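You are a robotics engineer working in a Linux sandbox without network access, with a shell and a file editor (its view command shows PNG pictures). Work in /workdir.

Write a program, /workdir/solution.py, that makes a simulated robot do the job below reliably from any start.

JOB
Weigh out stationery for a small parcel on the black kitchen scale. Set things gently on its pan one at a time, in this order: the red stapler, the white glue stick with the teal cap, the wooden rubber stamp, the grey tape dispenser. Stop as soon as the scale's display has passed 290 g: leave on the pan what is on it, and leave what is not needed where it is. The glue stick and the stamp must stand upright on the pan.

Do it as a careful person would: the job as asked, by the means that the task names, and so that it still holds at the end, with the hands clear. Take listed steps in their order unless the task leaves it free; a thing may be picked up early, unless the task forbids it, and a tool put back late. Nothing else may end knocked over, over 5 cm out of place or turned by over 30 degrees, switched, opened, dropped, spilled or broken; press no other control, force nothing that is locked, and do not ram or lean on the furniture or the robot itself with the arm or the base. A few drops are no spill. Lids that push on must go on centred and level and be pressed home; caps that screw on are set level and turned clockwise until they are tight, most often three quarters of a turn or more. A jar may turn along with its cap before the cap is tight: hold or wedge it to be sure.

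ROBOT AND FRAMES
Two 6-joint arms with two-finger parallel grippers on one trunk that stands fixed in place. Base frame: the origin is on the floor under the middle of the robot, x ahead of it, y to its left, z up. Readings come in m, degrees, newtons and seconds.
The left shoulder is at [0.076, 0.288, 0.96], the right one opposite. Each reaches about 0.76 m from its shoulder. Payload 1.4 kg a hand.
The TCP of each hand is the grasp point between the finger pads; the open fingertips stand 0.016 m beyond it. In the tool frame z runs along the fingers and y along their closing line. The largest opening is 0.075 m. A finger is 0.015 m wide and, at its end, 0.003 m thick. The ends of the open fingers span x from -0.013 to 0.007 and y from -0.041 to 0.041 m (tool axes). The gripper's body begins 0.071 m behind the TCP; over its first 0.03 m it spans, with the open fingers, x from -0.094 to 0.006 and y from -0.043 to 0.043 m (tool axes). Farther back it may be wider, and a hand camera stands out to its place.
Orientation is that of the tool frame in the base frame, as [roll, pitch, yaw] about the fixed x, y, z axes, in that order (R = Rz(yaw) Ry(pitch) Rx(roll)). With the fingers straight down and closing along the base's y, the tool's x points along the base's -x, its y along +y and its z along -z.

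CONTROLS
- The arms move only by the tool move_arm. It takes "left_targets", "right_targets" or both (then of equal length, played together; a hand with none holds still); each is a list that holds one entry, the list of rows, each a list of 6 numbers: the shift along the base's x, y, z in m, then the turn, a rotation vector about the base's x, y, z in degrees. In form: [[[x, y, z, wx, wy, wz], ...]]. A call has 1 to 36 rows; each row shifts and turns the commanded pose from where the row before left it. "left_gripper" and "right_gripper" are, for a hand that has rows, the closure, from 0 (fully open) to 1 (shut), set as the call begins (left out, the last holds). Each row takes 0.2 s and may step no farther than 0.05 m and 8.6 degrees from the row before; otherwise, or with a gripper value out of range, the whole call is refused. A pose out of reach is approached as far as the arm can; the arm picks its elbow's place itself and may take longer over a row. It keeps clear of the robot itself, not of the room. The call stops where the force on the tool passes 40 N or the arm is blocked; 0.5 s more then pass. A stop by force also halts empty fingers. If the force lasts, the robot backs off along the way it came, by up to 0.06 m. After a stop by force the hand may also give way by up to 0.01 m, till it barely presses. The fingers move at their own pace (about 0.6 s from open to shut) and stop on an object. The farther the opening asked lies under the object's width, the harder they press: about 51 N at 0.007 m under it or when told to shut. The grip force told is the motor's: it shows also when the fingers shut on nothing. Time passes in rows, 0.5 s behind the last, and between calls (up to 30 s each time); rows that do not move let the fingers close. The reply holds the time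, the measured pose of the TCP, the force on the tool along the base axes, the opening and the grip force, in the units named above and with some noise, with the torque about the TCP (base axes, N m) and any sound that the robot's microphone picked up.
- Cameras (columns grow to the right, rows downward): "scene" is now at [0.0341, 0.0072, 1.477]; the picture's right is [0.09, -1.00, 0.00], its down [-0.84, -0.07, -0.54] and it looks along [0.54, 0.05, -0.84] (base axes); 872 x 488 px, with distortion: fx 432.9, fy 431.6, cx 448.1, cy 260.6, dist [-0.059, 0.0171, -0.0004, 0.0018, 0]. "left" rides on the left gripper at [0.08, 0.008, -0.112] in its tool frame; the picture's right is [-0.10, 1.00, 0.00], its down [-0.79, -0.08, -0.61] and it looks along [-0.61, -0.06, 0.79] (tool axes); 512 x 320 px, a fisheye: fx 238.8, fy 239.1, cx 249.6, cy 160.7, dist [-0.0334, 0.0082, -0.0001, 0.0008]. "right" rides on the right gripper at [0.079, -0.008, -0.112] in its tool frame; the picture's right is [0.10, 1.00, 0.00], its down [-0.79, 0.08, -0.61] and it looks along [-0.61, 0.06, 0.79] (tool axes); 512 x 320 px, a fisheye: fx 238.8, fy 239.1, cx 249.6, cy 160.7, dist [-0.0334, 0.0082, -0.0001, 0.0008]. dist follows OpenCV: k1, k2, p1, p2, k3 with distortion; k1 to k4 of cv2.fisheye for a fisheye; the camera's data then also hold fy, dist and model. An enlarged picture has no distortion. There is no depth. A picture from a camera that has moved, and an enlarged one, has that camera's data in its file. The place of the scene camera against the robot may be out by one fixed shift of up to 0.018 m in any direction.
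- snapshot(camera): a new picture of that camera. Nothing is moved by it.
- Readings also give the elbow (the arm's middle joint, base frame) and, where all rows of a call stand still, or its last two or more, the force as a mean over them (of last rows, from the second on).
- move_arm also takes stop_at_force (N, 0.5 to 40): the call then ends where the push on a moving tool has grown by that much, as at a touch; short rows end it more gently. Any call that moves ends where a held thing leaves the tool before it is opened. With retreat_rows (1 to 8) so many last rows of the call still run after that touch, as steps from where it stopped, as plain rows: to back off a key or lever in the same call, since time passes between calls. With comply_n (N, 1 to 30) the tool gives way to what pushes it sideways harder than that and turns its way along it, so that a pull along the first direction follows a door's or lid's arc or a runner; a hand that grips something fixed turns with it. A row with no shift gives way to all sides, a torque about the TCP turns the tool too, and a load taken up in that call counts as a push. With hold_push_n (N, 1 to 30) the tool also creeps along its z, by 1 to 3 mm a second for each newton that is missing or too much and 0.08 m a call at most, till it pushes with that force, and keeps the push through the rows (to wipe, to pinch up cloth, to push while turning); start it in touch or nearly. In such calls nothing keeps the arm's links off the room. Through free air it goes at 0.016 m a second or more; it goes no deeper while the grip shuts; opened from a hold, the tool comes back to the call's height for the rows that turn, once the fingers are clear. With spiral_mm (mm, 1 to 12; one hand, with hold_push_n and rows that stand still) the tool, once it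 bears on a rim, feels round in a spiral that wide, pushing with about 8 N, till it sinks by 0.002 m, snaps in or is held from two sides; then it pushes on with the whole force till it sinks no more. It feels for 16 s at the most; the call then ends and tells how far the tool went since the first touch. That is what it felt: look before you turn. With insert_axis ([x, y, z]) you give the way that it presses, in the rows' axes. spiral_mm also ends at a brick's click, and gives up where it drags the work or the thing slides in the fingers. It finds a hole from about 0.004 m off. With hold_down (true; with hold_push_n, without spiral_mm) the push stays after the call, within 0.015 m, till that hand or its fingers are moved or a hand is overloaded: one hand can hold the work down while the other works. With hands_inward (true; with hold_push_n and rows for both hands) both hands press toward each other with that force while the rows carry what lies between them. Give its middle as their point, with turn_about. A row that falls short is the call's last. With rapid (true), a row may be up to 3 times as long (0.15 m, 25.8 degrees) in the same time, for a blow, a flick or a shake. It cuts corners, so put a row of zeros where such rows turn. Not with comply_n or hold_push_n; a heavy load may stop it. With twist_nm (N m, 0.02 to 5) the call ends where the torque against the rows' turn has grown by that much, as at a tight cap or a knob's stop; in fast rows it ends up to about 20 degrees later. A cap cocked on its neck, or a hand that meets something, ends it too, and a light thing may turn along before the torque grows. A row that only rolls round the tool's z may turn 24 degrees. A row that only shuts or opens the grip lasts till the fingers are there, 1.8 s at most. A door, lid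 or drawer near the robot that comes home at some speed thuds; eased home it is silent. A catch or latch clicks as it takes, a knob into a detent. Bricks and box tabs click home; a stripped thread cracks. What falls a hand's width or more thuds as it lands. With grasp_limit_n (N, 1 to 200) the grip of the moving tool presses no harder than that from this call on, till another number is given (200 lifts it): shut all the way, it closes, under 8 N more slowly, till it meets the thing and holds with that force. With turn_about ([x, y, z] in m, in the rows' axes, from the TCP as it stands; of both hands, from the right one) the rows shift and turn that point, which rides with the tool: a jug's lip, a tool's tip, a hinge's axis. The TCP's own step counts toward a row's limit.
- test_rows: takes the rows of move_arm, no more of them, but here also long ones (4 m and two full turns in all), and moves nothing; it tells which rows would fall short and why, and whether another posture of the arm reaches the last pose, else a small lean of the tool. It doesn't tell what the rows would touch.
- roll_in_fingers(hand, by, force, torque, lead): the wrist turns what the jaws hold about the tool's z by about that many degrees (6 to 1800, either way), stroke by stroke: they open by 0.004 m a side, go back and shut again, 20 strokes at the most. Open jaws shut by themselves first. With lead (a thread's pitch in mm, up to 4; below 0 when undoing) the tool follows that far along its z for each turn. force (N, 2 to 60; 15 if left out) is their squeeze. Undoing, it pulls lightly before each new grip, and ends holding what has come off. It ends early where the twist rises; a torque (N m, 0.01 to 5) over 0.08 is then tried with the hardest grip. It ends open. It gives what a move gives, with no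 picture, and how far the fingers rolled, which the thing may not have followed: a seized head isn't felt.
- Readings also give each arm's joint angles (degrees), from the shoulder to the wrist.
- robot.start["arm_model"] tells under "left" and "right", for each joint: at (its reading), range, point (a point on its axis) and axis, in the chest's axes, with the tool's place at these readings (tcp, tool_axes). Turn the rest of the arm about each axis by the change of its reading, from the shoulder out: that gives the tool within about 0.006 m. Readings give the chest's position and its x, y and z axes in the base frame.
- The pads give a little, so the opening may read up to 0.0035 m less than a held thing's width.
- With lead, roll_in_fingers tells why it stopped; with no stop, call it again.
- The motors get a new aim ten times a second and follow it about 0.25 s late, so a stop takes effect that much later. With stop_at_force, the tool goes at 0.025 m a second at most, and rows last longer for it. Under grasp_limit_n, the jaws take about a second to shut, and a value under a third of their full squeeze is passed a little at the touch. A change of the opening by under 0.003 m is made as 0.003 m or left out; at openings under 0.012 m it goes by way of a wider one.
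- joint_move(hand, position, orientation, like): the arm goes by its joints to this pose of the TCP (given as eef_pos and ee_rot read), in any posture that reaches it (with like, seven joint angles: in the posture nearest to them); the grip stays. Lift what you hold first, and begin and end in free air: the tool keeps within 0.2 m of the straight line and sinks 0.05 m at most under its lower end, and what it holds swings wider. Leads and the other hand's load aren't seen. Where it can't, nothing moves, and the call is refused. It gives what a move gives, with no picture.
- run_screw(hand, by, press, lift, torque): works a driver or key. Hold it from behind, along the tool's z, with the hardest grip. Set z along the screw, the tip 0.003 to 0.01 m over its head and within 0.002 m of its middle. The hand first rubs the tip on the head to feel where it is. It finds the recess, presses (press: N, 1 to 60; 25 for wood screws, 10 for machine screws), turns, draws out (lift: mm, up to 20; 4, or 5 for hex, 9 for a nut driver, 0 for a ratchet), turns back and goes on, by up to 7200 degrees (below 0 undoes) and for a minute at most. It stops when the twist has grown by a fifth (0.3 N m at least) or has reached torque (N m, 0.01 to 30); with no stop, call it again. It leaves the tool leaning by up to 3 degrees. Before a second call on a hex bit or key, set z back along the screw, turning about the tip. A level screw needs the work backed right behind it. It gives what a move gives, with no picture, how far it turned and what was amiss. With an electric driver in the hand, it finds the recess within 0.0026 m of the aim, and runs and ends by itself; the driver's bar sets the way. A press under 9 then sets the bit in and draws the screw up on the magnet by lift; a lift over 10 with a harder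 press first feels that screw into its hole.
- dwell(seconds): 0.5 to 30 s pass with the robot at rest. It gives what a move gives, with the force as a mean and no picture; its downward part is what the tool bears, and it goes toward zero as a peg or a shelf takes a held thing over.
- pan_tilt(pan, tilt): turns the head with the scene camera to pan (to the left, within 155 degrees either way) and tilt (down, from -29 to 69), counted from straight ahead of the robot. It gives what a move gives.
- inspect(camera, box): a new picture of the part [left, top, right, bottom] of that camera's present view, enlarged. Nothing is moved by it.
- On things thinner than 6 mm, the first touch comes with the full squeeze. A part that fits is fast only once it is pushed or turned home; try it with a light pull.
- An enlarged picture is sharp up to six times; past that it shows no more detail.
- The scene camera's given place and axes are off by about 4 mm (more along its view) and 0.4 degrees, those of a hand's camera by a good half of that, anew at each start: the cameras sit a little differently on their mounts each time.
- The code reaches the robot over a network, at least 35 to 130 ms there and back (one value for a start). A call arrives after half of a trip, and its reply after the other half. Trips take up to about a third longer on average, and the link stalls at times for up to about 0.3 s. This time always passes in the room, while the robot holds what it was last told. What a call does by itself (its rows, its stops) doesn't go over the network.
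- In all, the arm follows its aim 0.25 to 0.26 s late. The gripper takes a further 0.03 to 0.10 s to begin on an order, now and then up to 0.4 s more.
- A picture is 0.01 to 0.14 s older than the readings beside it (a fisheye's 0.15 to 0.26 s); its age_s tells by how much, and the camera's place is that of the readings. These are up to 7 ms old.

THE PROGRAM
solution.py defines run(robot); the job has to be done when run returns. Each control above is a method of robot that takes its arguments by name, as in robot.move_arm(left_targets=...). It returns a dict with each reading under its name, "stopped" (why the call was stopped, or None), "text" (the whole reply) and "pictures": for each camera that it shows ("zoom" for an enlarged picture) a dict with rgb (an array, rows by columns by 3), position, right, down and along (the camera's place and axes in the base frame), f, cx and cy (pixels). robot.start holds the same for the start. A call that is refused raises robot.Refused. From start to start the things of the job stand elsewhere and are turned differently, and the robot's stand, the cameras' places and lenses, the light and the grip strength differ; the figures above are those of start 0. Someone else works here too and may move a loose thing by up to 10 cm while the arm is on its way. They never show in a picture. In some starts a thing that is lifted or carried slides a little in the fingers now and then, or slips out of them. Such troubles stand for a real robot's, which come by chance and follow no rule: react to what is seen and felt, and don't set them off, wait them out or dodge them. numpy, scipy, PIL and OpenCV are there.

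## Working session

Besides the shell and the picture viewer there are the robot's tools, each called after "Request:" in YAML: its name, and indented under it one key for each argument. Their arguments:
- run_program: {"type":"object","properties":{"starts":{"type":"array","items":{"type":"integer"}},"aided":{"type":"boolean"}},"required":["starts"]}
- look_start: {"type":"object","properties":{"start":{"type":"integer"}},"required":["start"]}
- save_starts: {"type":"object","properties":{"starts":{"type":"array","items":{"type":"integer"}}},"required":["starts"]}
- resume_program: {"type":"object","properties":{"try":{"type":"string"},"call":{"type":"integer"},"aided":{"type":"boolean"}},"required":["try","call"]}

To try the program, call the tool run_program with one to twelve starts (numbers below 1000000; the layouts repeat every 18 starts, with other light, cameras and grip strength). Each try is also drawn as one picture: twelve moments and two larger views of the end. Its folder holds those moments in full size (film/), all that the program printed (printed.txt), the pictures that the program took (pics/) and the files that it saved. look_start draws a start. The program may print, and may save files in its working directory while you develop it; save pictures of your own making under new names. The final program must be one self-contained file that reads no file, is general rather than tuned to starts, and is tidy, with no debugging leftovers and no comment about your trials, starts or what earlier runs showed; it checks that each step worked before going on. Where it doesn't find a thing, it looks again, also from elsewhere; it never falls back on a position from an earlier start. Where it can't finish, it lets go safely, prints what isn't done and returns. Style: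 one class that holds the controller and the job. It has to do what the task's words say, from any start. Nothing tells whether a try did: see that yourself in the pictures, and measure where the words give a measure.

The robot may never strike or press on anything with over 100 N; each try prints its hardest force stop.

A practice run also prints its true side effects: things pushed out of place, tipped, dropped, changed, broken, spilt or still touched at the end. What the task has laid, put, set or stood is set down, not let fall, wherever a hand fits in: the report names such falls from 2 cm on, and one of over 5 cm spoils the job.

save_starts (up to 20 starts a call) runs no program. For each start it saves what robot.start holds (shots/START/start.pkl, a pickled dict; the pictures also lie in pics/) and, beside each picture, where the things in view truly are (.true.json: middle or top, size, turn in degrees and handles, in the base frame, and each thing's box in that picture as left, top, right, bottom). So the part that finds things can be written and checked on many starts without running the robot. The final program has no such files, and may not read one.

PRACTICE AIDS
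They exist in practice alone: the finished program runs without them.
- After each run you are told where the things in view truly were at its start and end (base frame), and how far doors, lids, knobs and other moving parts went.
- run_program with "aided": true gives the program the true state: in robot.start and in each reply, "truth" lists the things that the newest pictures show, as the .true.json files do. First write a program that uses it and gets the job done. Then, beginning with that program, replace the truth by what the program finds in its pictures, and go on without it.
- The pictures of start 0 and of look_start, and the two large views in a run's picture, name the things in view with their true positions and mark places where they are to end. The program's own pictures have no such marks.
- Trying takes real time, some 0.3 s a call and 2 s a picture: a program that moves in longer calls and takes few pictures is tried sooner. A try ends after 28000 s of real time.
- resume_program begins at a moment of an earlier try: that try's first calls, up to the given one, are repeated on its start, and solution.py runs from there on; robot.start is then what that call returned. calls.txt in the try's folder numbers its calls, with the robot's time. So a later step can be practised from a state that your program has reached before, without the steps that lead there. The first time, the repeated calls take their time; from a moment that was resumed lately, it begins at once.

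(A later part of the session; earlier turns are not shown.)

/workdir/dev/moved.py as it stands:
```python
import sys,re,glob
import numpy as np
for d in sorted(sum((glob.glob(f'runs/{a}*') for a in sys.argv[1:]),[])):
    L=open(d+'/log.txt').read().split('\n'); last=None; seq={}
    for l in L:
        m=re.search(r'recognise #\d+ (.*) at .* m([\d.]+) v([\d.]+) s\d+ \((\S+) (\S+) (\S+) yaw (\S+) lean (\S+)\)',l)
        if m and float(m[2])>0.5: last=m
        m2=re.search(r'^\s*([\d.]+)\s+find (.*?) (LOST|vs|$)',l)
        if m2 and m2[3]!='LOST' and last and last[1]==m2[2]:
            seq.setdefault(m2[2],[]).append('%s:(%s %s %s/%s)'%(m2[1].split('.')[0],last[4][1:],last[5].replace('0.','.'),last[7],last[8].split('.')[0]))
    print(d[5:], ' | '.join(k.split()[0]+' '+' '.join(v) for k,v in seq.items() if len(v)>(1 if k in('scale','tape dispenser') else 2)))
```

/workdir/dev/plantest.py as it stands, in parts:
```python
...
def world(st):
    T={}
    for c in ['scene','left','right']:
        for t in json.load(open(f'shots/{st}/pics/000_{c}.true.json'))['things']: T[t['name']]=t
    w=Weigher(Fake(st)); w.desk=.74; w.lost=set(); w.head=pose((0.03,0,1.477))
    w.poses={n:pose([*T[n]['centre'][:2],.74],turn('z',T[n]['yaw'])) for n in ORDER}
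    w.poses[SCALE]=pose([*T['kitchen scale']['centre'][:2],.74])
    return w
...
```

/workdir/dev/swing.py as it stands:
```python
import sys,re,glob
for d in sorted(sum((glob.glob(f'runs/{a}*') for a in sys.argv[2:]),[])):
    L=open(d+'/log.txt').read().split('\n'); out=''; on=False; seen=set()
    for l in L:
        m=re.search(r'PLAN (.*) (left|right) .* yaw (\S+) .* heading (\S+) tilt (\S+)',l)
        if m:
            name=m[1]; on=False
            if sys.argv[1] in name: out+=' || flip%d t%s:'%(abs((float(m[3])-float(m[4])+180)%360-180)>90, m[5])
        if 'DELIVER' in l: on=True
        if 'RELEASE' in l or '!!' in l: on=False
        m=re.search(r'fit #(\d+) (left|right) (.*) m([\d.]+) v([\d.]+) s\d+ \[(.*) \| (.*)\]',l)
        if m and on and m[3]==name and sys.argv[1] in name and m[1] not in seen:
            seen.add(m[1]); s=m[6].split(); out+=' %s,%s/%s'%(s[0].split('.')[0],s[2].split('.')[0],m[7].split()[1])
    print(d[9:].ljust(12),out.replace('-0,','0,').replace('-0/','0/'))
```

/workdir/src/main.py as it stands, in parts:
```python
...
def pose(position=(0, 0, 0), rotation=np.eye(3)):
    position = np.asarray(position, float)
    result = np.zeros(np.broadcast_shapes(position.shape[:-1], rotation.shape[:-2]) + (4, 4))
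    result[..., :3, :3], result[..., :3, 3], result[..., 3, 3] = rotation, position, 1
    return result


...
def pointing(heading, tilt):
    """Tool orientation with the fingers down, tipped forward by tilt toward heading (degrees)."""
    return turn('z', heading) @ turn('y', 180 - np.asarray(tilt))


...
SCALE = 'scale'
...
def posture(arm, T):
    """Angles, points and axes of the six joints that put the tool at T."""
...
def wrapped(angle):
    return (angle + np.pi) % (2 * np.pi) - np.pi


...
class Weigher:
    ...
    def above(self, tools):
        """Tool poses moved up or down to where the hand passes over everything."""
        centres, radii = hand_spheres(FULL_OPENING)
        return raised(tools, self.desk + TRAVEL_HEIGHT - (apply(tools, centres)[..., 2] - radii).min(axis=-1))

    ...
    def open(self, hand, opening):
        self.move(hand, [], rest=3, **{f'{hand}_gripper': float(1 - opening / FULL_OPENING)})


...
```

Request:
run_program:
  starts: [1001,1002,1003,1004,1005,1006,1007,1008,1009,1010,1011,1013]

```text
start 1001: the program ran to its end; ended at 166 s after 166 calls; force stops 0; side effects: none; picture: runs/013_start1001/film.png
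truly, at the start (base frame, m): stapler middle [0.466, -0.284, 0.756], turned -128.0 degrees; kitchen scale pan top [0.527, -0.05, 0.758], turned -90.0 degrees; glue stick middle [0.341, 0.007, 0.788], turned 144.0 degrees; rubber stamp middle [0.355, 0.161, 0.779], turned 91.0 degrees; tape dispenser middle [0.361, -0.472, 0.776], turned 63.0 degrees; brown paper bag middle [0.33, -0.725, 0.885]; kitchen scale middle [0.509, -0.05, 0.749], turned -90.0 degrees; kitchen scale tare button middle [0.423, -0.105, 0.759], slid to -0.0 (shut 0.0, open 0.002); stapler arm middle [0.465, -0.285, 0.781], turned to -0.0 degrees (shut 0.0, open 9.0); note sheet middle [0.678, 0.337, 0.74], its own corners [[0.63, 0.413, 0.74], [0.59, 0.322, 0.74], [0.727, 0.26, 0.74], [0.767, 0.352, 0.74]], 100% lying open
truly, at the end (base frame, m): stapler middle [0.529, -0.09, 0.774], turned -180.0 degrees; kitchen scale pan top [0.527, -0.05, 0.758], turned -90.0 degrees; glue stick middle [0.57, -0.019, 0.806], turned 142.0 degrees; rubber stamp middle [0.51, -0.014, 0.797], turned 180.0 degrees; tape dispenser middle [0.361, -0.472, 0.776], turned 63.0 degrees; brown paper bag middle [0.33, -0.725, 0.885]; kitchen scale tare button middle [0.423, -0.105, 0.759], slid to -0.0 (shut 0.0, open 0.002)
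truly, parts that move: kitchen scale tare button slides from 0 (shut) to 2 (open) mm: -0 at the start, -0 to -0 on the way, -0 at the end; stapler arm turns from 0 (shut) to 9 (open) degrees: -0 at the start, -0 to 0.4 on the way, -0 at the end; button of the front black pen slides from 0 (shut) to 6 (open) mm: -0 at the start, -0 to -0 on the way, -0 at the end; button of the side black pen slides from 0 (shut) to 6 (open) mm: -0 at the start, -0 to -0 on the way, -0 at the end; button of the rear black pen slides from 0 (shut) to 6 (open) mm: -0 at the start, -0 to -0 on the way, -0 at the end
The display reads 0 g.
The display reads 230 g.
The display reads 270 g.
The display reads 315 g.

start 1002: the program ran to its end; ended at 165 s after 162 calls; force stops 0; side effects: none; picture: runs/013_start1002/film.png
truly, at the start (base frame, m): stapler middle [0.394, -0.258, 0.756], turned 155.0 degrees; kitchen scale pan top [0.464, -0.05, 0.758], turned -90.0 degrees; glue stick middle [0.314, 0.076, 0.788], turned 173.0 degrees; rubber stamp middle [0.349, 0.259, 0.779], turned 137.0 degrees; tape dispenser middle [0.417, -0.427, 0.776], turned 43.0 degrees; kitchen scale tare button middle [0.36, -0.105, 0.759], slid to -0.0 (shut 0.0, open 0.002); stapler arm middle [0.393, -0.257, 0.781], turned to -0.0 degrees (shut 0.0, open 9.0); kitchen scale middle [0.446, -0.05, 0.749], turned -90.0 degrees
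truly, at the end (base frame, m): stapler middle [0.468, -0.091, 0.774], turned -180.0 degrees; kitchen scale pan top [0.464, -0.05, 0.758], turned -90.0 degrees; glue stick middle [0.505, -0.02, 0.806], turned -176.0 degrees; rubber stamp middle [0.435, -0.012, 0.797], turned 180.0 degrees; tape dispenser middle [0.417, -0.427, 0.776], turned 43.0 degrees; brown paper bag middle [0.38, -0.725, 0.885]; kitchen scale tare button middle [0.36, -0.105, 0.759], slid to -0.0 (shut 0.0, open 0.002)
truly, parts that move: kitchen scale tare button slides from 0 (shut) to 2 (open) mm: -0 at the start, -0 to -0 on the way, -0 at the end; stapler arm turns from 0 (shut) to 9 (open) degrees: -0 at the start, -0 to 0.2 on the way, -0 at the end; button of the front black pen slides from 0 (shut) to 6 (open) mm: -0 at the start, -0 to -0 on the way, -0 at the end; button of the side black pen slides from 0 (shut) to 6 (open) mm: -0 at the start, -0 to -0 on the way, -0 at the end
The display reads 0 g.
The display reads 230 g.
The display reads 270 g.
The display reads 315 g.

start 1003: the program ran to its end; ended at 159 s after 168 calls; force stops 0; side effects: none; picture: runs/013_start1003/film.png
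truly, at the start (base frame, m): stapler middle [0.517, -0.226, 0.756], turned -12.0 degrees; kitchen scale pan top [0.548, -0.05, 0.758], turned -90.0 degrees; glue stick middle [0.426, 0.076, 0.788], turned 72.0 degrees; rubber stamp middle [0.412, 0.227, 0.779], turned -52.0 degrees; tape dispenser middle [0.516, -0.417, 0.776], turned 58.0 degrees; brown paper bag middle [0.43, -0.725, 0.885]; kitchen scale tare button middle [0.444, -0.105, 0.759], slid to -0.0 (shut 0.0, open 0.002); kitchen scale middle [0.53, -0.05, 0.749], turned -90.0 degrees; stapler arm middle [0.518, -0.226, 0.781], turned to -0.0 degrees (shut 0.0, open 9.0)
truly, at the end (base frame, m): stapler middle [0.545, -0.091, 0.774], turned 0.0 degrees; kitchen scale pan top [0.548, -0.05, 0.758], turned -90.0 degrees; glue stick middle [0.588, -0.019, 0.806], turned 70.0 degrees; rubber stamp middle [0.518, -0.01, 0.797], turned 0.0 degrees; tape dispenser middle [0.516, -0.417, 0.776], turned 58.0 degrees; brown paper bag middle [0.43, -0.725, 0.885]; kitchen scale tare button middle [0.444, -0.105, 0.759], slid to -0.0 (shut 0.0, open 0.002)
truly, parts that move: kitchen scale tare button slides from 0 (shut) to 2 (open) mm: -0 at the start, -0 to -0 on the way, -0 at the end; stapler arm turns from 0 (shut) to 9 (open) degrees: -0 at the start, -0 to 0.2 on the way, -0 at the end; button of the front black pen slides from 0 (shut) to 6 (open) mm: -0 at the start, -0 to -0 on the way, -0 at the end
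The display reads 0 g.
The display reads 230 g.
The display reads 270 g.
The display reads 315 g.

start 1004: the program ran to its end; ended at 191 s after 192 calls; force stops 0; side effects: none; picture: runs/013_start1004/film.png
truly, at the start (base frame, m): stapler middle [0.56, -0.205, 0.756], turned -117.0 degrees; kitchen scale pan top [0.531, 0.0, 0.758], turned -90.0 degrees; glue stick middle [0.428, 0.118, 0.788], turned -144.0 degrees; rubber stamp middle [0.433, 0.241, 0.779], turned -171.0 degrees; tape dispenser middle [0.575, -0.389, 0.776], turned 4.0 degrees; brown paper bag middle [0.43, -0.675, 0.885]; kitchen scale tare button middle [0.427, -0.055, 0.759], slid to -0.0 (shut 0.0, open 0.002); kitchen scale middle [0.513, 0.0, 0.749], turned -90.0 degrees; stapler arm middle [0.559, -0.206, 0.781], turned to -0.0 degrees (shut 0.0, open 9.0)
truly, at the end (base frame, m): stapler middle [0.532, -0.039, 0.774], turned -170.0 degrees; kitchen scale pan top [0.531, 0.0, 0.758], turned -90.0 degrees; glue stick middle [0.561, 0.031, 0.806], turned -144.0 degrees; rubber stamp middle [0.503, 0.039, 0.797], turned -140.0 degrees; tape dispenser middle [0.575, -0.389, 0.776], turned 4.0 degrees; brown paper bag middle [0.43, -0.675, 0.885]
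truly, parts that move: kitchen scale tare button slides from 0 (shut) to 2 (open) mm: -0 at the start, -0 to -0 on the way, -0 at the end; stapler arm turns from 0 (shut) to 9 (open) degrees: -0 at the start, -0 to -0 on the way, -0 at the end; button of the front black pen slides from 0 (shut) to 6 (open) mm: -0 at the start, -0 to -0 on the way, -0 at the end; button of the side black pen slides from 0 (shut) to 6 (open) mm: -0 at the start, -0 to -0 on the way, -0 at the end
The display reads 0 g.
Starting over: the stapler is not in the fingers
The display reads 230 g.
The display reads 270 g.
The display reads 315 g.

start 1005: the program ran to its end; ended at 176 s after 171 calls; force stops 0; side effects: none; picture: runs/013_start1005/film.png
truly, at the start (base frame, m): stapler middle [0.436, -0.264, 0.756], turned -110.0 degrees; kitchen scale pan top [0.468, -0.05, 0.758], turned -90.0 degrees; glue stick middle [0.383, 0.107, 0.788], turned -144.0 degrees; rubber stamp middle [0.349, 0.24, 0.779], turned -44.0 degrees; tape dispenser middle [0.474, -0.47, 0.776], turned -98.0 degrees; kitchen scale tare button middle [0.364, -0.105, 0.759], slid to -0.0 (shut 0.0, open 0.002); stapler arm middle [0.435, -0.265, 0.781], turned to -0.0 degrees (shut 0.0, open 9.0); kitchen scale middle [0.45, -0.05, 0.749], turned -90.0 degrees
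truly, at the end (base frame, m): stapler middle [0.469, -0.09, 0.774], turned -180.0 degrees; kitchen scale pan top [0.468, -0.05, 0.758], turned -90.0 degrees; glue stick middle [0.508, -0.019, 0.806], turned -147.0 degrees; rubber stamp middle [0.439, -0.011, 0.797], turned 0.0 degrees; tape dispenser middle [0.474, -0.47, 0.776], turned -98.0 degrees; brown paper bag middle [0.38, -0.725, 0.885]; kitchen scale tare button middle [0.364, -0.105, 0.759], slid to -0.0 (shut 0.0, open 0.002)
truly, parts that move: kitchen scale tare button slides from 0 (shut) to 2 (open) mm: -0 at the start, -0 to -0 on the way, -0 at the end; stapler arm turns from 0 (shut) to 9 (open) degrees: -0 at the start, -0 to 0.3 on the way, -0 at the end; button of the front black pen slides from 0 (shut) to 6 (open) mm: -0 at the start, -0 to -0 on the way, -0 at the end; button of the side black pen slides from 0 (shut) to 6 (open) mm: -0 at the start, -0 to -0 on the way, -0 at the end
The display reads 0 g.
The display reads 230 g.
The display reads 270 g.
The display reads 315 g.

start 1006: the program ran to its end; ended at 175 s after 175 calls; force stops 0; side effects: none; picture: runs/013_start1006/film.png
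truly, at the start (base frame, m): stapler middle [0.569, -0.251, 0.756], turned 169.0 degrees; kitchen scale pan top [0.635, -0.05, 0.758], turned -90.0 degrees; glue stick middle [0.405, 0.097, 0.788], turned 71.0 degrees; rubber stamp middle [0.394, 0.277, 0.779], turned -179.0 degrees; tape dispenser middle [0.589, -0.44, 0.776], turned 5.0 degrees; brown paper bag middle [0.43, -0.725, 0.885]; kitchen scale tare button middle [0.531, -0.105, 0.759], slid to -0.0 (shut 0.0, open 0.002); stapler arm middle [0.568, -0.251, 0.781], turned to -0.0 degrees (shut 0.0, open 9.0); kitchen scale middle [0.617, -0.05, 0.749], turned -90.0 degrees
truly, at the end (base frame, m): stapler middle [0.639, -0.087, 0.774], turned -169.0 degrees; kitchen scale pan top [0.635, -0.05, 0.758], turned -90.0 degrees; glue stick middle [0.654, -0.009, 0.806], turned 69.0 degrees; rubber stamp middle [0.596, -0.02, 0.797], turned -120.0 degrees; tape dispenser middle [0.589, -0.44, 0.776], turned 5.0 degrees; brown paper bag middle [0.43, -0.725, 0.885]
truly, parts that move: kitchen scale tare button slides from 0 (shut) to 2 (open) mm: -0 at the start, -0 to -0 on the way, -0 at the end; stapler arm turns from 0 (shut) to 9 (open) degrees: -0 at the start, -0 to -0 on the way, -0 at the end; button of the front black pen slides from 0 (shut) to 6 (open) mm: -0 at the start, -0 to -0 on the way, -0 at the end; button of the side black pen slides from 0 (shut) to 6 (open) mm: -0 at the start, -0 to -0 on the way, -0 at the end; button of the rear black pen slides from 0 (shut) to 6 (open) mm: -0 at the start, -0 to -0 on the way, -0 at the end
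The display reads 0 g.
The display reads 230 g.
The display reads 270 g.
The display reads 315 g.

start 1007: the program ran to its end; ended at 167 s after 156 calls; force stops 0; side effects: none; picture: runs/013_start1007/film.png
truly, at the start (base frame, m): stapler middle [0.431, -0.27, 0.756], turned -18.0 degrees; kitchen scale pan top [0.487, -0.1, 0.758], turned -90.0 degrees; glue stick middle [0.301, -0.059, 0.788], turned 94.0 degrees; rubber stamp middle [0.327, 0.055, 0.779], turned 67.0 degrees; tape dispenser middle [0.536, -0.489, 0.776], turned -138.0 degrees; brown paper bag middle [0.38, -0.775, 0.885]; kitchen scale tare button middle [0.383, -0.155, 0.759], slid to -0.0 (shut 0.0, open 0.002); kitchen scale middle [0.469, -0.1, 0.749], turned -90.0 degrees; stapler arm middle [0.432, -0.271, 0.781], turned to -0.0 degrees (shut 0.0, open 9.0)
truly, at the end (base frame, m): stapler middle [0.484, -0.14, 0.774], turned 0.0 degrees; kitchen scale pan top [0.487, -0.1, 0.758], turned -90.0 degrees; glue stick middle [0.528, -0.072, 0.806], turned 92.0 degrees; rubber stamp middle [0.459, -0.062, 0.797], turned 170.0 degrees; tape dispenser middle [0.536, -0.489, 0.776], turned -138.0 degrees; kitchen scale tare button middle [0.383, -0.155, 0.759], slid to -0.0 (shut 0.0, open 0.002); stapler arm middle [0.485, -0.14, 0.799], turned to -0.0 degrees (shut 0.0, open 9.0); brown paper bag middle [0.38, -0.775, 0.885]
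truly, parts that move: kitchen scale tare button slides from 0 (shut) to 2 (open) mm: -0 at the start, -0 to -0 on the way, -0 at the end; stapler arm turns from 0 (shut) to 9 (open) degrees: -0 at the start, -0 to 0.1 on the way, -0 at the end; button of the front black pen slides from 0 (shut) to 6 (open) mm: -0 at the start, -0 to -0 on the way, -0 at the end
The display reads 0 g.
The display reads 230 g.
The display reads 270 g.
The display reads 315 g.

start 1008: the program ran to its end; ended at 182 s after 178 calls; force stops 0; side effects: none; picture: runs/013_start1008/film.png
truly, at the start (base frame, m): stapler middle [0.566, -0.288, 0.756], turned 133.0 degrees; kitchen scale pan top [0.615, -0.05, 0.758], turned -90.0 degrees; glue stick middle [0.38, 0.021, 0.788], turned -139.0 degrees; rubber stamp middle [0.517, 0.152, 0.779], turned 133.0 degrees; tape dispenser middle [0.602, -0.423, 0.776], turned -161.0 degrees; brown paper bag middle [0.43, -0.725, 0.885]; stapler arm middle [0.565, -0.287, 0.781], turned to -0.0 degrees (shut 0.0, open 9.0); kitchen scale tare button middle [0.511, -0.105, 0.759], slid to -0.0 (shut 0.0, open 0.002); kitchen scale middle [0.597, -0.05, 0.749], turned -90.0 degrees
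truly, at the end (base frame, m): stapler middle [0.619, -0.101, 0.774], turned -180.0 degrees; kitchen scale pan top [0.615, -0.05, 0.758], turned -90.0 degrees; glue stick middle [0.633, -0.022, 0.806], turned -98.0 degrees; rubber stamp middle [0.577, -0.02, 0.797], turned 120.0 degrees; tape dispenser middle [0.602, -0.423, 0.776], turned -161.0 degrees; brown paper bag middle [0.43, -0.725, 0.885]
truly, parts that move: stapler arm turns from 0 (shut) to 9 (open) degrees: -0 at the start, -0 to 0.7 on the way, -0 at the end; kitchen scale tare button slides from 0 (shut) to 2 (open) mm: -0 at the start, -0 to -0 on the way, -0 at the end; button of the front black pen slides from 0 (shut) to 6 (open) mm: -0 at the start, -0 to -0 on the way, -0 at the end; button of the side black pen slides from 0 (shut) to 6 (open) mm: -0 at the start, -0 to -0 on the way, -0 at the end
The display reads 0 g.
The display reads 230 g.
The display reads 270 g.
The display reads 315 g.

start 1009: the program ran to its end; ended at 167 s after 166 calls; force stops 0; side effects: none; picture: runs/013_start1009/film.png
truly, at the start (base frame, m): stapler middle [0.494, -0.314, 0.756], turned 156.0 degrees; kitchen scale pan top [0.578, -0.142, 0.758], turned -90.0 degrees; glue stick middle [0.414, -0.073, 0.788], turned 101.0 degrees; rubber stamp middle [0.376, 0.014, 0.779], turned -141.0 degrees; tape dispenser middle [0.427, -0.428, 0.776], turned 166.0 degrees; stapler arm middle [0.493, -0.313, 0.781], turned to -0.0 degrees (shut 0.0, open 9.0); kitchen scale tare button middle [0.474, -0.197, 0.759], slid to -0.0 (shut 0.0, open 0.002); kitchen scale middle [0.56, -0.142, 0.749], turned -90.0 degrees; brown paper bag middle [0.43, -0.725, 0.885]; green highlighter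 cap middle [0.811, -0.345, 0.847], turned -163.0 degrees
truly, at the end (base frame, m): stapler middle [0.58, -0.182, 0.774], turned -180.0 degrees; kitchen scale pan top [0.578, -0.142, 0.758], turned -90.0 degrees; glue stick middle [0.617, -0.113, 0.806], turned 130.0 degrees; rubber stamp middle [0.549, -0.102, 0.797], turned -160.0 degrees; tape dispenser middle [0.427, -0.428, 0.776], turned 166.0 degrees; brown paper bag middle [0.43, -0.725, 0.885]; kitchen scale tare button middle [0.474, -0.197, 0.759], slid to -0.0 (shut 0.0, open 0.002)
truly, parts that move: stapler arm turns from 0 (shut) to 9 (open) degrees: -0 at the start, -0 to 0.1 on the way, -0 at the end; kitchen scale tare button slides from 0 (shut) to 2 (open) mm: -0 at the start, -0 to -0 on the way, -0 at the end; button of the front black pen slides from 0 (shut) to 6 (open) mm: -0 at the start, -0 to -0 on the way, -0 at the end; button of the side black pen slides from 0 (shut) to 6 (open) mm: -0 at the start, -0 to -0 on the way, -0 at the end
The display reads 0 g.
The display reads 230 g.
The display reads 270 g.
The display reads 315 g.

start 1010: the program ran to its end; ended at 181 s after 172 calls; force stops 0; side effects: none; picture: runs/013_start1010/film.png
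truly, at the start (base frame, m): stapler middle [0.474, -0.243, 0.756], turned -96.0 degrees; kitchen scale pan top [0.536, -0.05, 0.758], turned -90.0 degrees; glue stick middle [0.338, 0.12, 0.788], turned -159.0 degrees; rubber stamp middle [0.378, 0.198, 0.779], turned 26.0 degrees; tape dispenser middle [0.442, -0.401, 0.776], turned -31.0 degrees; brown paper bag middle [0.33, -0.725, 0.885]; kitchen scale tare button middle [0.432, -0.105, 0.759], slid to -0.0 (shut 0.0, open 0.002); kitchen scale middle [0.518, -0.05, 0.749], turned -90.0 degrees; stapler arm middle [0.474, -0.244, 0.781], turned to -0.0 degrees (shut 0.0, open 9.0)
truly, at the end (base frame, m): stapler middle [0.487, -0.047, 0.774], turned -100.0 degrees; glue stick middle [0.577, -0.019, 0.806], turned -108.0 degrees; rubber stamp middle [0.556, -0.081, 0.797], turned 1.0 degrees; tape dispenser middle [0.442, -0.401, 0.776], turned -31.0 degrees; brown paper bag middle [0.33, -0.725, 0.885]; kitchen scale tare button middle [0.432, -0.105, 0.759], slid to -0.0 (shut 0.0, open 0.002)
truly, parts that move: kitchen scale tare button slides from 0 (shut) to 2 (open) mm: -0 at the start, -0 to -0 on the way, -0 at the end; stapler arm turns from 0 (shut) to 9 (open) degrees: -0 at the start, -0 to 0.8 on the way, -0 at the end; button of the front black pen slides from 0 (shut) to 6 (open) mm: -0 at the start, -0 to -0 on the way, -0 at the end; button of the side black pen slides from 0 (shut) to 6 (open) mm: -0 at the start, -0 to -0 on the way, -0 at the end
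The display reads 0 g.
The display reads 230 g.
The display reads 270 g.
The display reads 315 g.

start 1011: the program ran to its end; ended at 180 s after 186 calls; force stops 0; side effects: none; picture: runs/013_start1011/film.png
truly, at the start (base frame, m): stapler middle [0.55, -0.232, 0.756], turned -136.0 degrees; kitchen scale pan top [0.528, -0.064, 0.758], turned -90.0 degrees; glue stick middle [0.421, 0.152, 0.788], turned 113.0 degrees; rubber stamp middle [0.371, 0.286, 0.779], turned -117.0 degrees; tape dispenser middle [0.474, -0.378, 0.776], turned -170.0 degrees; kitchen scale tare button middle [0.424, -0.119, 0.759], slid to -0.0 (shut 0.0, open 0.002); stapler arm middle [0.549, -0.233, 0.781], turned to -0.0 degrees (shut 0.0, open 9.0); kitchen scale middle [0.51, -0.064, 0.749], turned -90.0 degrees; green highlighter cap middle [0.761, -0.295, 0.847], turned -163.0 degrees; black pen middle [0.769, -0.304, 0.803], turned 170.0 degrees; teal marker cap middle [0.797, -0.278, 0.857], turned -164.0 degrees; blue pen middle [0.787, -0.322, 0.801], turned 152.0 degrees; speckled pen cup middle [0.786, -0.309, 0.79], turned -90.0 degrees
truly, at the end (base frame, m): stapler middle [0.532, -0.102, 0.774], turned -180.0 degrees; kitchen scale pan top [0.528, -0.064, 0.758], turned -90.0 degrees; glue stick middle [0.567, -0.033, 0.806], turned 113.0 degrees; rubber stamp middle [0.511, -0.026, 0.797], turned -90.0 degrees; tape dispenser middle [0.474, -0.378, 0.776], turned -170.0 degrees; brown paper bag middle [0.38, -0.675, 0.885]; kitchen scale tare button middle [0.424, -0.119, 0.759], slid to -0.0 (shut 0.0, open 0.002)
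truly, parts that move: kitchen scale tare button slides from 0 (shut) to 2 (open) mm: -0 at the start, -0 to -0 on the way, -0 at the end; stapler arm turns from 0 (shut) to 9 (open) degrees: -0 at the start, -0 to 0.4 on the way, -0 at the end; button of the blue pen slides from 0 (shut) to 6 (open) mm: -0 at the start, -0 to -0 on the way, -0 at the end; button of the rear black pen slides from 0 (shut) to 6 (open) mm: -0 at the start, -0 to -0 on the way, -0 at the end; button of the front black pen slides from 0 (shut) to 6 (open) mm: -0 at the start, -0 to -0 on the way, -0 at the end
The display reads 0 g.
The display reads 230 g.
The display reads 270 g.
The display reads 315 g.

start 1013: the program ran to its end; ended at 204 s after 210 calls; force stops 0; side effects: none; picture: runs/013_start1013/film.png
truly, at the start (base frame, m): stapler middle [0.507, -0.261, 0.756], turned -110.0 degrees; kitchen scale pan top [0.601, -0.05, 0.758], turned -90.0 degrees; glue stick middle [0.371, 0.041, 0.788], turned -1.0 degrees; rubber stamp middle [0.36, 0.174, 0.779], turned -133.0 degrees; tape dispenser middle [0.503, -0.465, 0.776], turned 174.0 degrees; brown paper bag middle [0.38, -0.725, 0.885]; kitchen scale tare button middle [0.497, -0.105, 0.759], slid to -0.0 (shut 0.0, open 0.002); stapler arm middle [0.506, -0.262, 0.781], turned to -0.0 degrees (shut 0.0, open 9.0); kitchen scale middle [0.583, -0.05, 0.749], turned -90.0 degrees
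truly, at the end (base frame, m): stapler middle [0.605, -0.1, 0.774], turned -179.0 degrees; kitchen scale pan top [0.601, -0.05, 0.758], turned -90.0 degrees; glue stick middle [0.628, -0.021, 0.806], turned -2.0 degrees; rubber stamp middle [0.572, -0.011, 0.797], turned -90.0 degrees; tape dispenser middle [0.503, -0.465, 0.776], turned 174.0 degrees; brown paper bag middle [0.38, -0.725, 0.885]
truly, parts that move: kitchen scale tare button slides from 0 (shut) to 2 (open) mm: -0 at the start, -0 to -0 on the way, -0 at the end; stapler arm turns from 0 (shut) to 9 (open) degrees: -0 at the start, -0 to 0.8 on the way, -0 at the end; button of the front black pen slides from 0 (shut) to 6 (open) mm: -0 at the start, -0 to -0 on the way, -0 at the end; button of the side black pen slides from 0 (shut) to 6 (open) mm: -0 at the start, -0 to -0 on the way, -0 at the end; button of the rear black pen slides from 0 (shut) to 6 (open) mm: -0 at the start, -0 to -0 on the way, -0 at the end
The display reads 0 g.
The display reads 230 g.
The display reads 270 g.
The display reads 315 g.
```

```bash
cd /workdir && grep -E "PLAN|carry|display scene" runs/013_start1010/log.txt | cut -c1-150 | uniq -f2 | head -50; python3 dev/swing.py stapler 013; python3 dev/swing.py glue 013 | cut -c1-90;  python3 dev/swing.py stamp 013 | cut -c1-90; python3 dev/moved.py 013 | cut -c1-200
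```

```text
   3.9    display scene 0
  51.0 PLAN stapler right (0.470 -0.254 0.737 yaw -96 lean 0.2) heading 84 tilt 20 0.1s
  64.4   carry (0.471 -0.253 0.754 yaw -96 lean 0.1)  -> scale (0.018 -0.040 0.018 yaw 180 lean 0.0) 17 top 38
  71.2   carry (0.508 -0.168 0.774 yaw -143 lean 2.4)  -> scale (-0.032 0.000 0.018 yaw -100 lean 0.0) 12 top 38
  76.9   carry (0.484 -0.061 0.773 yaw -101 lean 0.3)  -> scale (-0.032 0.000 0.018 yaw -100 lean 0.0) 3 top 38
  76.9    display scene 0
  81.5    display scene 198
  89.2    display scene 230
  89.2 PLAN glue stick left (0.336 0.112 0.737 yaw 10 lean 0.3) heading -90 tilt 40 0.6s
 106.5   carry (0.333 0.114 0.753 yaw 9 lean 0.3)  -> scale (0.058 0.030 0.018 yaw 60 lean 0.0) 26 top 39
 110.5   carry (0.440 0.095 0.757 yaw 27 lean 0.4)  -> scale (0.058 0.030 0.018 yaw 60 lean 0.0) 18 top 38
 114.0   carry (0.529 0.050 0.775 yaw 45 lean 0.4)  -> scale (0.058 0.030 0.018 yaw 60 lean 0.0) 10 top 38
 117.1   carry (0.573 -0.028 0.775 yaw 60 lean 0.2)  -> scale (0.058 0.030 0.018 yaw 60 lean 0.0) 3 top 38
 117.1    display scene 230
 120.2    display scene 303
 128.1    display scene 270
 128.1 PLAN rubber stamp right (0.375 0.189 0.738 yaw 26 lean 0.7) heading 60 tilt 40 3.4s
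 150.7   carry (0.377 0.196 0.762 yaw 26 lean 2.5)  -> scale (0.038 -0.030 0.018 yaw 0 lean 0.0) 30 top 96
 155.2   carry (0.394 0.088 0.757 yaw 18 lean 1.9)  -> scale (0.038 -0.030 0.018 yaw 0 lean 0.0) 22 top 96
 159.6   carry (0.434 -0.014 0.830 yaw 10 lean 0.4)  -> scale (0.038 -0.030 0.018 yaw 0 lean 0.0) 14 top 96
 163.5   carry (0.553 -0.085 0.837 yaw 0 lean 0.5)  -> scale (0.038 -0.030 0.018 yaw 0 lean 0.0) 3 top 38
 167.6   carry (0.553 -0.088 0.764 yaw -0 lean 0.1)  -> scale (0.038 -0.030 0.018 yaw 0 lean 0.0) 3 top 38
 167.6    display scene 270
 171.8    display scene 330
 179.1    display scene 315
start1001     || flip1 t20: 0,0/0.2 0,0/-0.2 0,0/-0.2 0,0/-0.1
start1002     || flip1 t20: 0,0/0.0 0,0/-0.0 0,0/0.0 0,0/-0.1
start1003     || flip0 t25: 0,0/0.0 0,0/0.3 0,0/0.3
start1004     || flip1 t25: 0,0/-2.1 || flip1 t30: 0,0/-0.1 0,0/-0.1 0,0/0.1
start1005     || flip1 t20: 0,0/0.1 0,0/-0.3 0,0/-0.1 0,0/0.1
start1006     || flip1 t45: -1,0/-0.3 0,0/-0.7 0,0/0.6 0,0/-0.0
start1007     || flip0 t20: 0,0/-0.4 0,0/0.0 0,0/0.2
start1008     || flip1 t35: 0,0/-0.0 0,0/0.1 0,0/-0.4 0,0/-0.0
start1009     || flip1 t30: 0,0/-0.1 0,2/-2.6 0,0/-0.5
start1010     || flip1 t20: 0,0/-0.2 0,0/-2.8 0,0/-0.1 0,0/-0.0
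start1011     || flip1 t25: 0,-1/0.1 0,0/0.0 0,0/-0.1
start1013     || flip1 t30: 0,0/-0.1 0,1/-3.5 0,0/-0.2 0,0/0.1 0,0/-0.7 || flip1 t35: 0,0/-0.1 0,0/-0.3 0,0/-0.1 0,0/-0.0
start1001     || flip0 t35: 0,0/0.2 0,0/0.2 0,0/0.0 0,0/0.0
start1002     || flip1 t35: -1,-1/1.4 0,0/-0.2 0,0/-0.3 0,0/-0.0
start1003     || flip1 t40: 0,0/0.5 0,0/-0.5 0,0/-0.1 0,0/-0.0
start1004     || flip0 t35: 0,0/0.1 0,0/-0.4 0,0/-0.2 0,0/-0.0
start1005     || flip0 t35: 0,0/0.2 0,0/-0.2 0,-1/-0.1 0,0/-0.2
start1006     || flip0 t55: 0,0/-0.2 0,0/-0.8 0,0/0.2 0,0/0.1 0,0/-1.0
start1007     || flip0 t25: -2,0/-0.2 0,0/0.2 0,0/0.2 0,0/0.3
start1008     || flip0 t45: -1,-1/-0.2 1,-2/-1.7 0,0/-0.4 0,0/0.0 0,0/0.0
start1009     || flip1 t40: 0,0/-0.9 0,0/-0.5 0,-1/-0.8 0,0/0.5
start1010     || flip1 t40: 0,0/0.5 0,0/-0.1 0,0/-0.5 0,0/0.0 0,0/0.1
start1011     || flip1 t40: 0,0/0.8 0,0/0.1 0,0/-0.6 0,0/-0.6
start1013     || flip1 t55: 0,0/0.5 0,0/-0.6 0,0/-0.4 0,0/-0.2 0,0/-0.1
start1001     || flip1 t30: 0,-1/-0.6 0,0/0.4 0,0/-0.1 0,0/0.1
start1002     || flip1 t20: 0,-1/-0.6 0,0/0.1 0,0/0.4 0,0/-0.2 0,0/0.6
start1003     || flip1 t30: 0,-1/-0.2 0,0/-0.3 0,0/1.5 0,0/-0.9 0,0/-0.5
start1004     || flip1 t25: 0,0/-0.3 0,0/0.9 0,1/0.9 0,0/0.2
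start1005     || flip1 t20: -1,-2/-1.2 0,0/0.1 0,0/0.5 0,0/-0.5 0,0/0.6
start1006     || flip0 t45: 1,-1/-1.4 0,0/-0.3 0,0/0.3 0,1/0.1 0,0/1.2 0,0/1.2
start1007     || flip1 t30: -1,-1/-0.9 0,0/0.8 0,0/-0.3 0,0/0.5
start1008     || flip0 t55: 0,0/-0.2 0,0/-0.5 0,0/0.6 0,1/0.8
start1009     || flip0 t30: 0,0/-0.2 0,0/-0.4 0,0/0.0 0,0/0.5
start1010     || flip0 t40: 0,0/-0.8 0,0/-0.1 0,0/0.4 0,0/0.4 0,1/0.0 0,0/0.2
start1011     || flip0 t30: 0,0/-0.2 0,0/-0.1 0,0/0.1 0,0/0.6 0,0/0.6
start1013     || flip1 t40: -1,-1/-0.6 3,4/-1.7 0,1/0.2 0,0/0.0 0,0/-0.1
013_start1001 
013_start1002 tape 5:(.426 -.417 43/0) 86:(.426 -.417 43/0)
013_start1003 
013_start1004 stapler 4:(.560 -.195 -117/0) 79:(.560 -.133 -141/0) 112:(.532 -.027 -170/0) | tape 4:(.580 -.375 4/0) 79:(.580 -.375 4/0)
013_start1005 
013_start1006 
013_start1007 
013_start1008 tape 4:(.596 -.416 -161/0) 95:(.597 -.416 -161/0)
013_start1009 
013_start1010 
013_start1011 
013_start1013 stapler 4:(.503 -.264 -110/0) 91:(.347 -.149 -180/0) 126:(.599 -.101 -179/0)
```

View /workdir/runs/013_start1010/film.png

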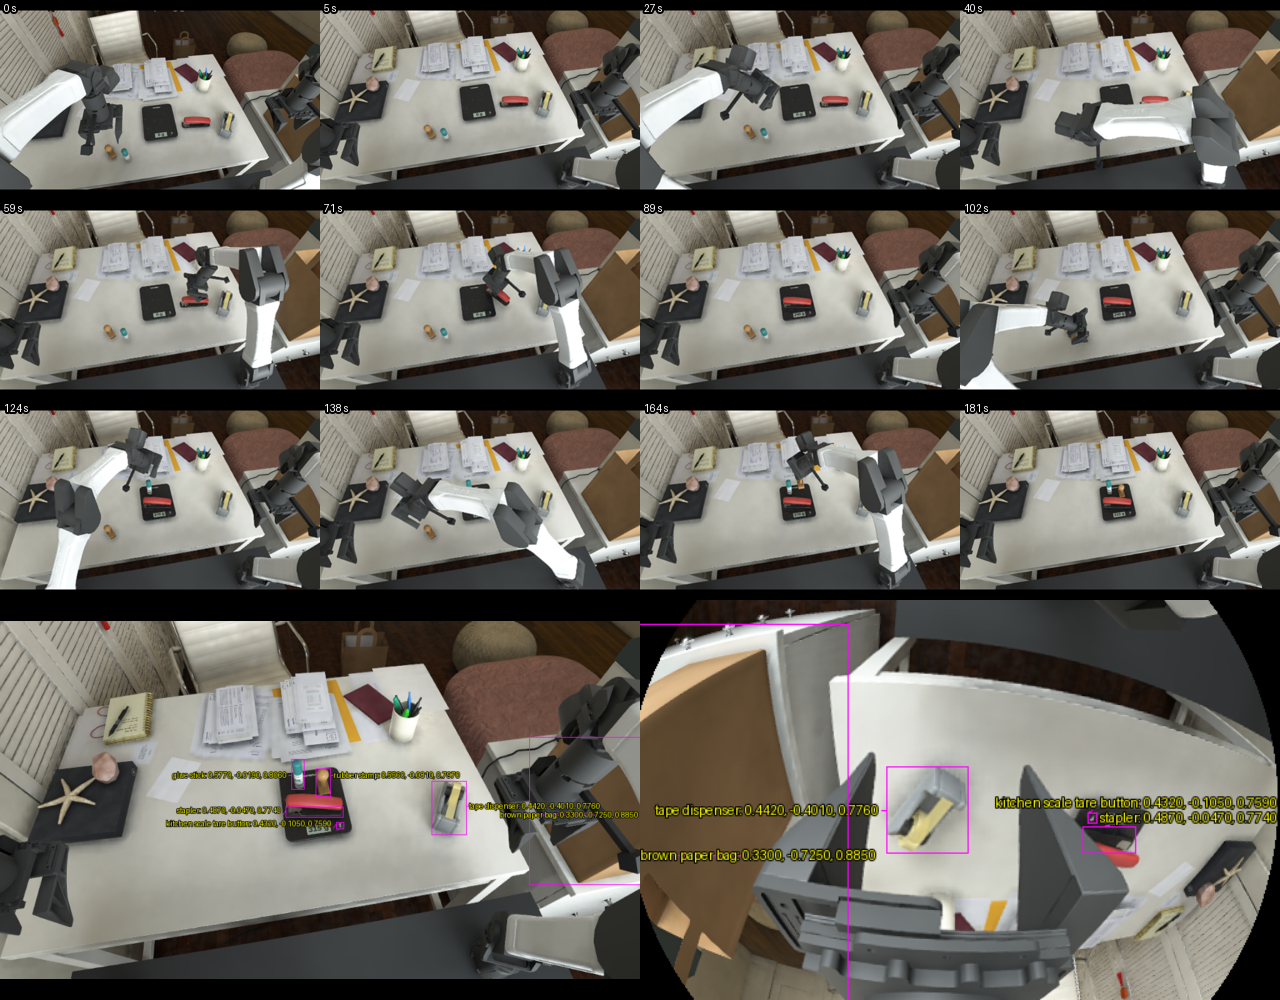

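```bash
cd /workdir && cat > /tmp/t.py <<'EOF'
import sys; sys.argv=sys.argv[:1]
exec(open('dev/plantest.py').read().split("if __name__")[0])
for st in (2,5,16):
  w=world(st); g=w.poses[SCALE]@pose((0.018,-0.04,0.018))
  arm=w.arms['right']
  for tilt in (10,15,20,25,30,35,40,45):
    T=pose(g[:3,3]+[0,0,0.042],pointing(0,tilt))
    out=[]
    for X in (T,w.above(T)):
        a=posture(arm,X)[0]; out.append(np.round(np.degrees(arm['play']-abs(wrapped(a-arm['middle'])))).astype(int).tolist()+[round(np.degrees(a[2]))]+[round(X[2,3],3)])
    print(st,tilt,out)
EOF
python3 /tmp/t.py; sed -n '/DELIVER/,/LOWER/p' runs/013_start1010/log.txt | head -30 | cut -c1-170
```

```text
2 10 [[150, 47, 31, 21, 84, 95, 19, np.float64(0.8)], [150, 50, 12, -1, 84, 95, 0, np.float64(0.916)]]
2 15 [[149, 56, 49, 35, 82, 95, 37, np.float64(0.8)], [149, 51, 12, 3, 82, 95, 0, np.float64(0.916)]]
2 20 [[148, 62, 61, 45, 80, 95, 49, np.float64(0.8)], [148, 64, 37, 20, 80, 95, 25, np.float64(0.916)]]
2 25 [[148, 66, 70, 55, 78, 95, 58, np.float64(0.8)], [148, 71, 52, 32, 78, 95, 40, np.float64(0.916)]]
2 30 [[147, 70, 78, 64, 75, 95, 67, np.float64(0.8)], [147, 77, 63, 42, 75, 95, 51, np.float64(0.916)]]
2 35 [[146, 73, 86, 73, 73, 96, 74, np.float64(0.8)], [146, 81, 73, 51, 73, 96, 61, np.float64(0.916)]]
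2 40 [[145, 75, 81, 82, 71, 96, 80, np.float64(0.8)], [145, 85, 81, 60, 71, 96, 69, np.float64(0.915)]]
2 45 [[145, 77, 75, 85, 68, 97, 86, np.float64(0.8)], [145, 88, 85, 69, 68, 97, 76, np.float64(0.915)]]
5 10 [[152, 37, 12, 13, 84, 98, 0, np.float64(0.8)], [152, 48, 12, 1, 84, 98, 0, np.float64(0.916)]]
5 15 [[152, 37, 12, 17, 83, 97, 0, np.float64(0.8)], [152, 48, 12, 5, 83, 97, 0, np.float64(0.916)]]
5 20 [[151, 37, 12, 22, 81, 97, 0, np.float64(0.8)], [151, 49, 12, 10, 81, 97, 0, np.float64(0.916)]]
5 25 [[151, 46, 32, 36, 79, 98, 20, np.float64(0.8)], [151, 49, 12, 14, 79, 98, 0, np.float64(0.916)]]
5 30 [[150, 55, 49, 50, 77, 98, 37, np.float64(0.8)], [150, 49, 12, 19, 77, 98, 0, np.float64(0.916)]]
5 35 [[149, 60, 61, 62, 75, 98, 49, np.float64(0.8)], [149, 64, 42, 39, 75, 98, 30, np.float64(0.916)]]
5 40 [[149, 63, 70, 72, 73, 99, 58, np.float64(0.8)], [149, 70, 56, 51, 73, 99, 44, np.float64(0.915)]]
5 45 [[148, 66, 78, 82, 71, 100, 66, np.float64(0.8)], [148, 75, 66, 62, 71, 100, 54, np.float64(0.915)]]
16 10 [[153, 36, 12, 13, 85, 99, 0, np.float64(0.8)], [153, 47, 12, 3, 85, 99, 0, np.float64(0.916)]]
16 15 [[153, 36, 12, 18, 83, 99, 0, np.float64(0.8)], [153, 47, 12, 7, 83, 99, 0, np.float64(0.916)]]
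16 20 [[152, 36, 12, 22, 81, 99, 0, np.float64(0.8)], [152, 48, 12, 11, 81, 99, 0, np.float64(0.916)]]
16 25 [[152, 36, 12, 27, 79, 99, 0, np.float64(0.8)], [152, 48, 12, 15, 79, 99, 0, np.float64(0.916)]]
16 30 [[151, 36, 12, 32, 77, 99, 0, np.float64(0.8)], [151, 48, 12, 20, 77, 99, 0, np.float64(0.916)]]
16 35 [[151, 49, 40, 52, 76, 100, 28, np.float64(0.8)], [151, 48, 12, 25, 76, 100, 0, np.float64(0.916)]]
16 40 [[150, 55, 54, 65, 74, 100, 42, np.float64(0.8)], [150, 58, 33, 41, 74, 100, 21, np.float64(0.915)]]
16 45 [[150, 59, 64, 76, 72, 101, 52, np.float64(0.8)], [150, 65, 50, 55, 72, 101, 38, np.float64(0.915)]]
  62.3 DELIVER
  63.5    move right 1 [ 461. -253.  785.] miss [-9.0 -0.2 -10.5 | -0.3 2.0 -0.1] w 34.8 f 54 F [-0.3, -0.9, -5.3]
  64.4    move right 1 [ 471. -253.  795.] miss [1.3 -0.1 -0.3 | -0.1 0.1 0.1] w 34.8 f 54 F [-0.2, 0.2, -4.1]
  64.4     fit #55 scene scale m0.97 v1.00 s132 [0.2 0.4 0.6 | -0.0 0.3 0.0]
  64.4     fit #55 scene glue stick m0.73 v1.00 s20 [-0.5 -0.1 -0.2 | -0.2 0.1 0.1]
  64.4     fit #55 scene rubber stamp m0.58 v1.00 s27 [1.6 0.7 -0.2 | 0.1 -0.0 0.7]
  64.4     fit #55 scene tape dispenser m0.73 v0.90 s33 [0.1 -0.3 -0.5 | -0.2 0.4 -0.3]
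  64.4     fit #56 right stapler m0.78 v0.78 s92 [-0.0 -0.2 0.1 | 0.0 -0.2 -0.0]
  64.4     fit #56 right scale m0.89 v0.32 s35 [-0.1 -0.9 1.0 | 0.3 -0.0 0.2]
  64.4    sight right 7 error [-3.7 -6.1 -0.3 | -1.7 -1.7 0.3] change [0.0 0.5 -0.7 | -0.1 -0.0 0.0]
  64.4   carry (0.471 -0.253 0.754 yaw -96 lean 0.1)  -> scale (0.018 -0.040 0.018 yaw 180 lean 0.0) 17 top 38
  71.2    move right 10 [ 507. -167.  816.] miss [0.6 -1.2 1.0 | -0.9 -0.1 -0.1] w 34.8 f 54 F [-5.8, -1.5, -3.1]
  71.2     fit #58 scene scale m0.96 v0.86 s113 [0.2 0.4 0.5 | 0.0 0.3 0.0]
  71.2     fit #58 scene glue stick m0.70 v1.00 s19 [-0.5 -0.4 -0.2 | -0.1 0.0 0.2]
  71.2     fit #58 scene rubber stamp m0.61 v1.00 s27 [1.4 0.8 -0.3 | 0.2 -0.0 0.8]
  71.2     fit #58 scene tape dispenser m0.51 v0.38 s10 [0.8 0.3 0.0 | -0.0 0.0 0.4]
  71.2     fit #59 right stapler m0.79 v0.77 s92 [-0.0 -0.0 0.5 | 0.0 -2.8 -0.2]
  71.2     fit #59 right scale m0.94 v0.74 s112 [-0.1 0.9 1.6 | -0.1 -0.2 0.0]
  71.2    sight right 8 error [-3.1 -6.9 -0.6 | -1.4 -1.9 -0.3] change [0.1 -1.1 -1.2 | -0.0 0.0 -0.0]
  71.2   carry (0.508 -0.168 0.774 yaw -143 lean 2.4)  -> scale (-0.032 0.000 0.018 yaw -100 lean 0.0) 12 top 38
  76.9    move right 12 [484. -58. 815.] miss [1.1 -0.4 0.5 | 0.2 0.4 -0.1] w 34.8 f 54 F [-6.5, -3.5, -2.1]
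  76.9     fit #61 scene scale m0.93 v0.78 s99 [0.2 0.4 0.7 | -0.0 0.2 0.1]
  76.9     fit #61 scene glue stick m0.72 v1.00 s19 [-0.6 -0.4 -0.1 | -0.1 0.1 0.2]
  76.9     fit #61 scene rubber stamp m0.60 v1.00 s28 [1.6 0.7 -0.3 | 0.1 -0.0 0.5]
  76.9     fit #61 scene tape dispenser m0.00 v0.00 s0 [0.0 0.0 0.0 | 0.0 0.0 0.0]
  76.9     fit #62 right stapler m0.79 v0.77 s92 [0.0 -0.1 -0.0 | 0.0 -0.1 0.1]
  76.9     fit #62 right scale m0.90 v0.90 s149 [-0.0 3.2 1.7 | 0.2 0.1 0.4]
  76.9    sight right 9 error [-2.5 -6.7 -2.2 | -1.1 -2.2 -0.1] change [-0.0 -2.5 -1.6 | -0.1 -0.0 -0.2]
  76.9   carry (0.484 -0.061 0.773 yaw -101 lean 0.3)  -> scale (-0.032 0.000 0.018 yaw -100 lean 0.0) 3 top 38
  76.9 LOWER right
```

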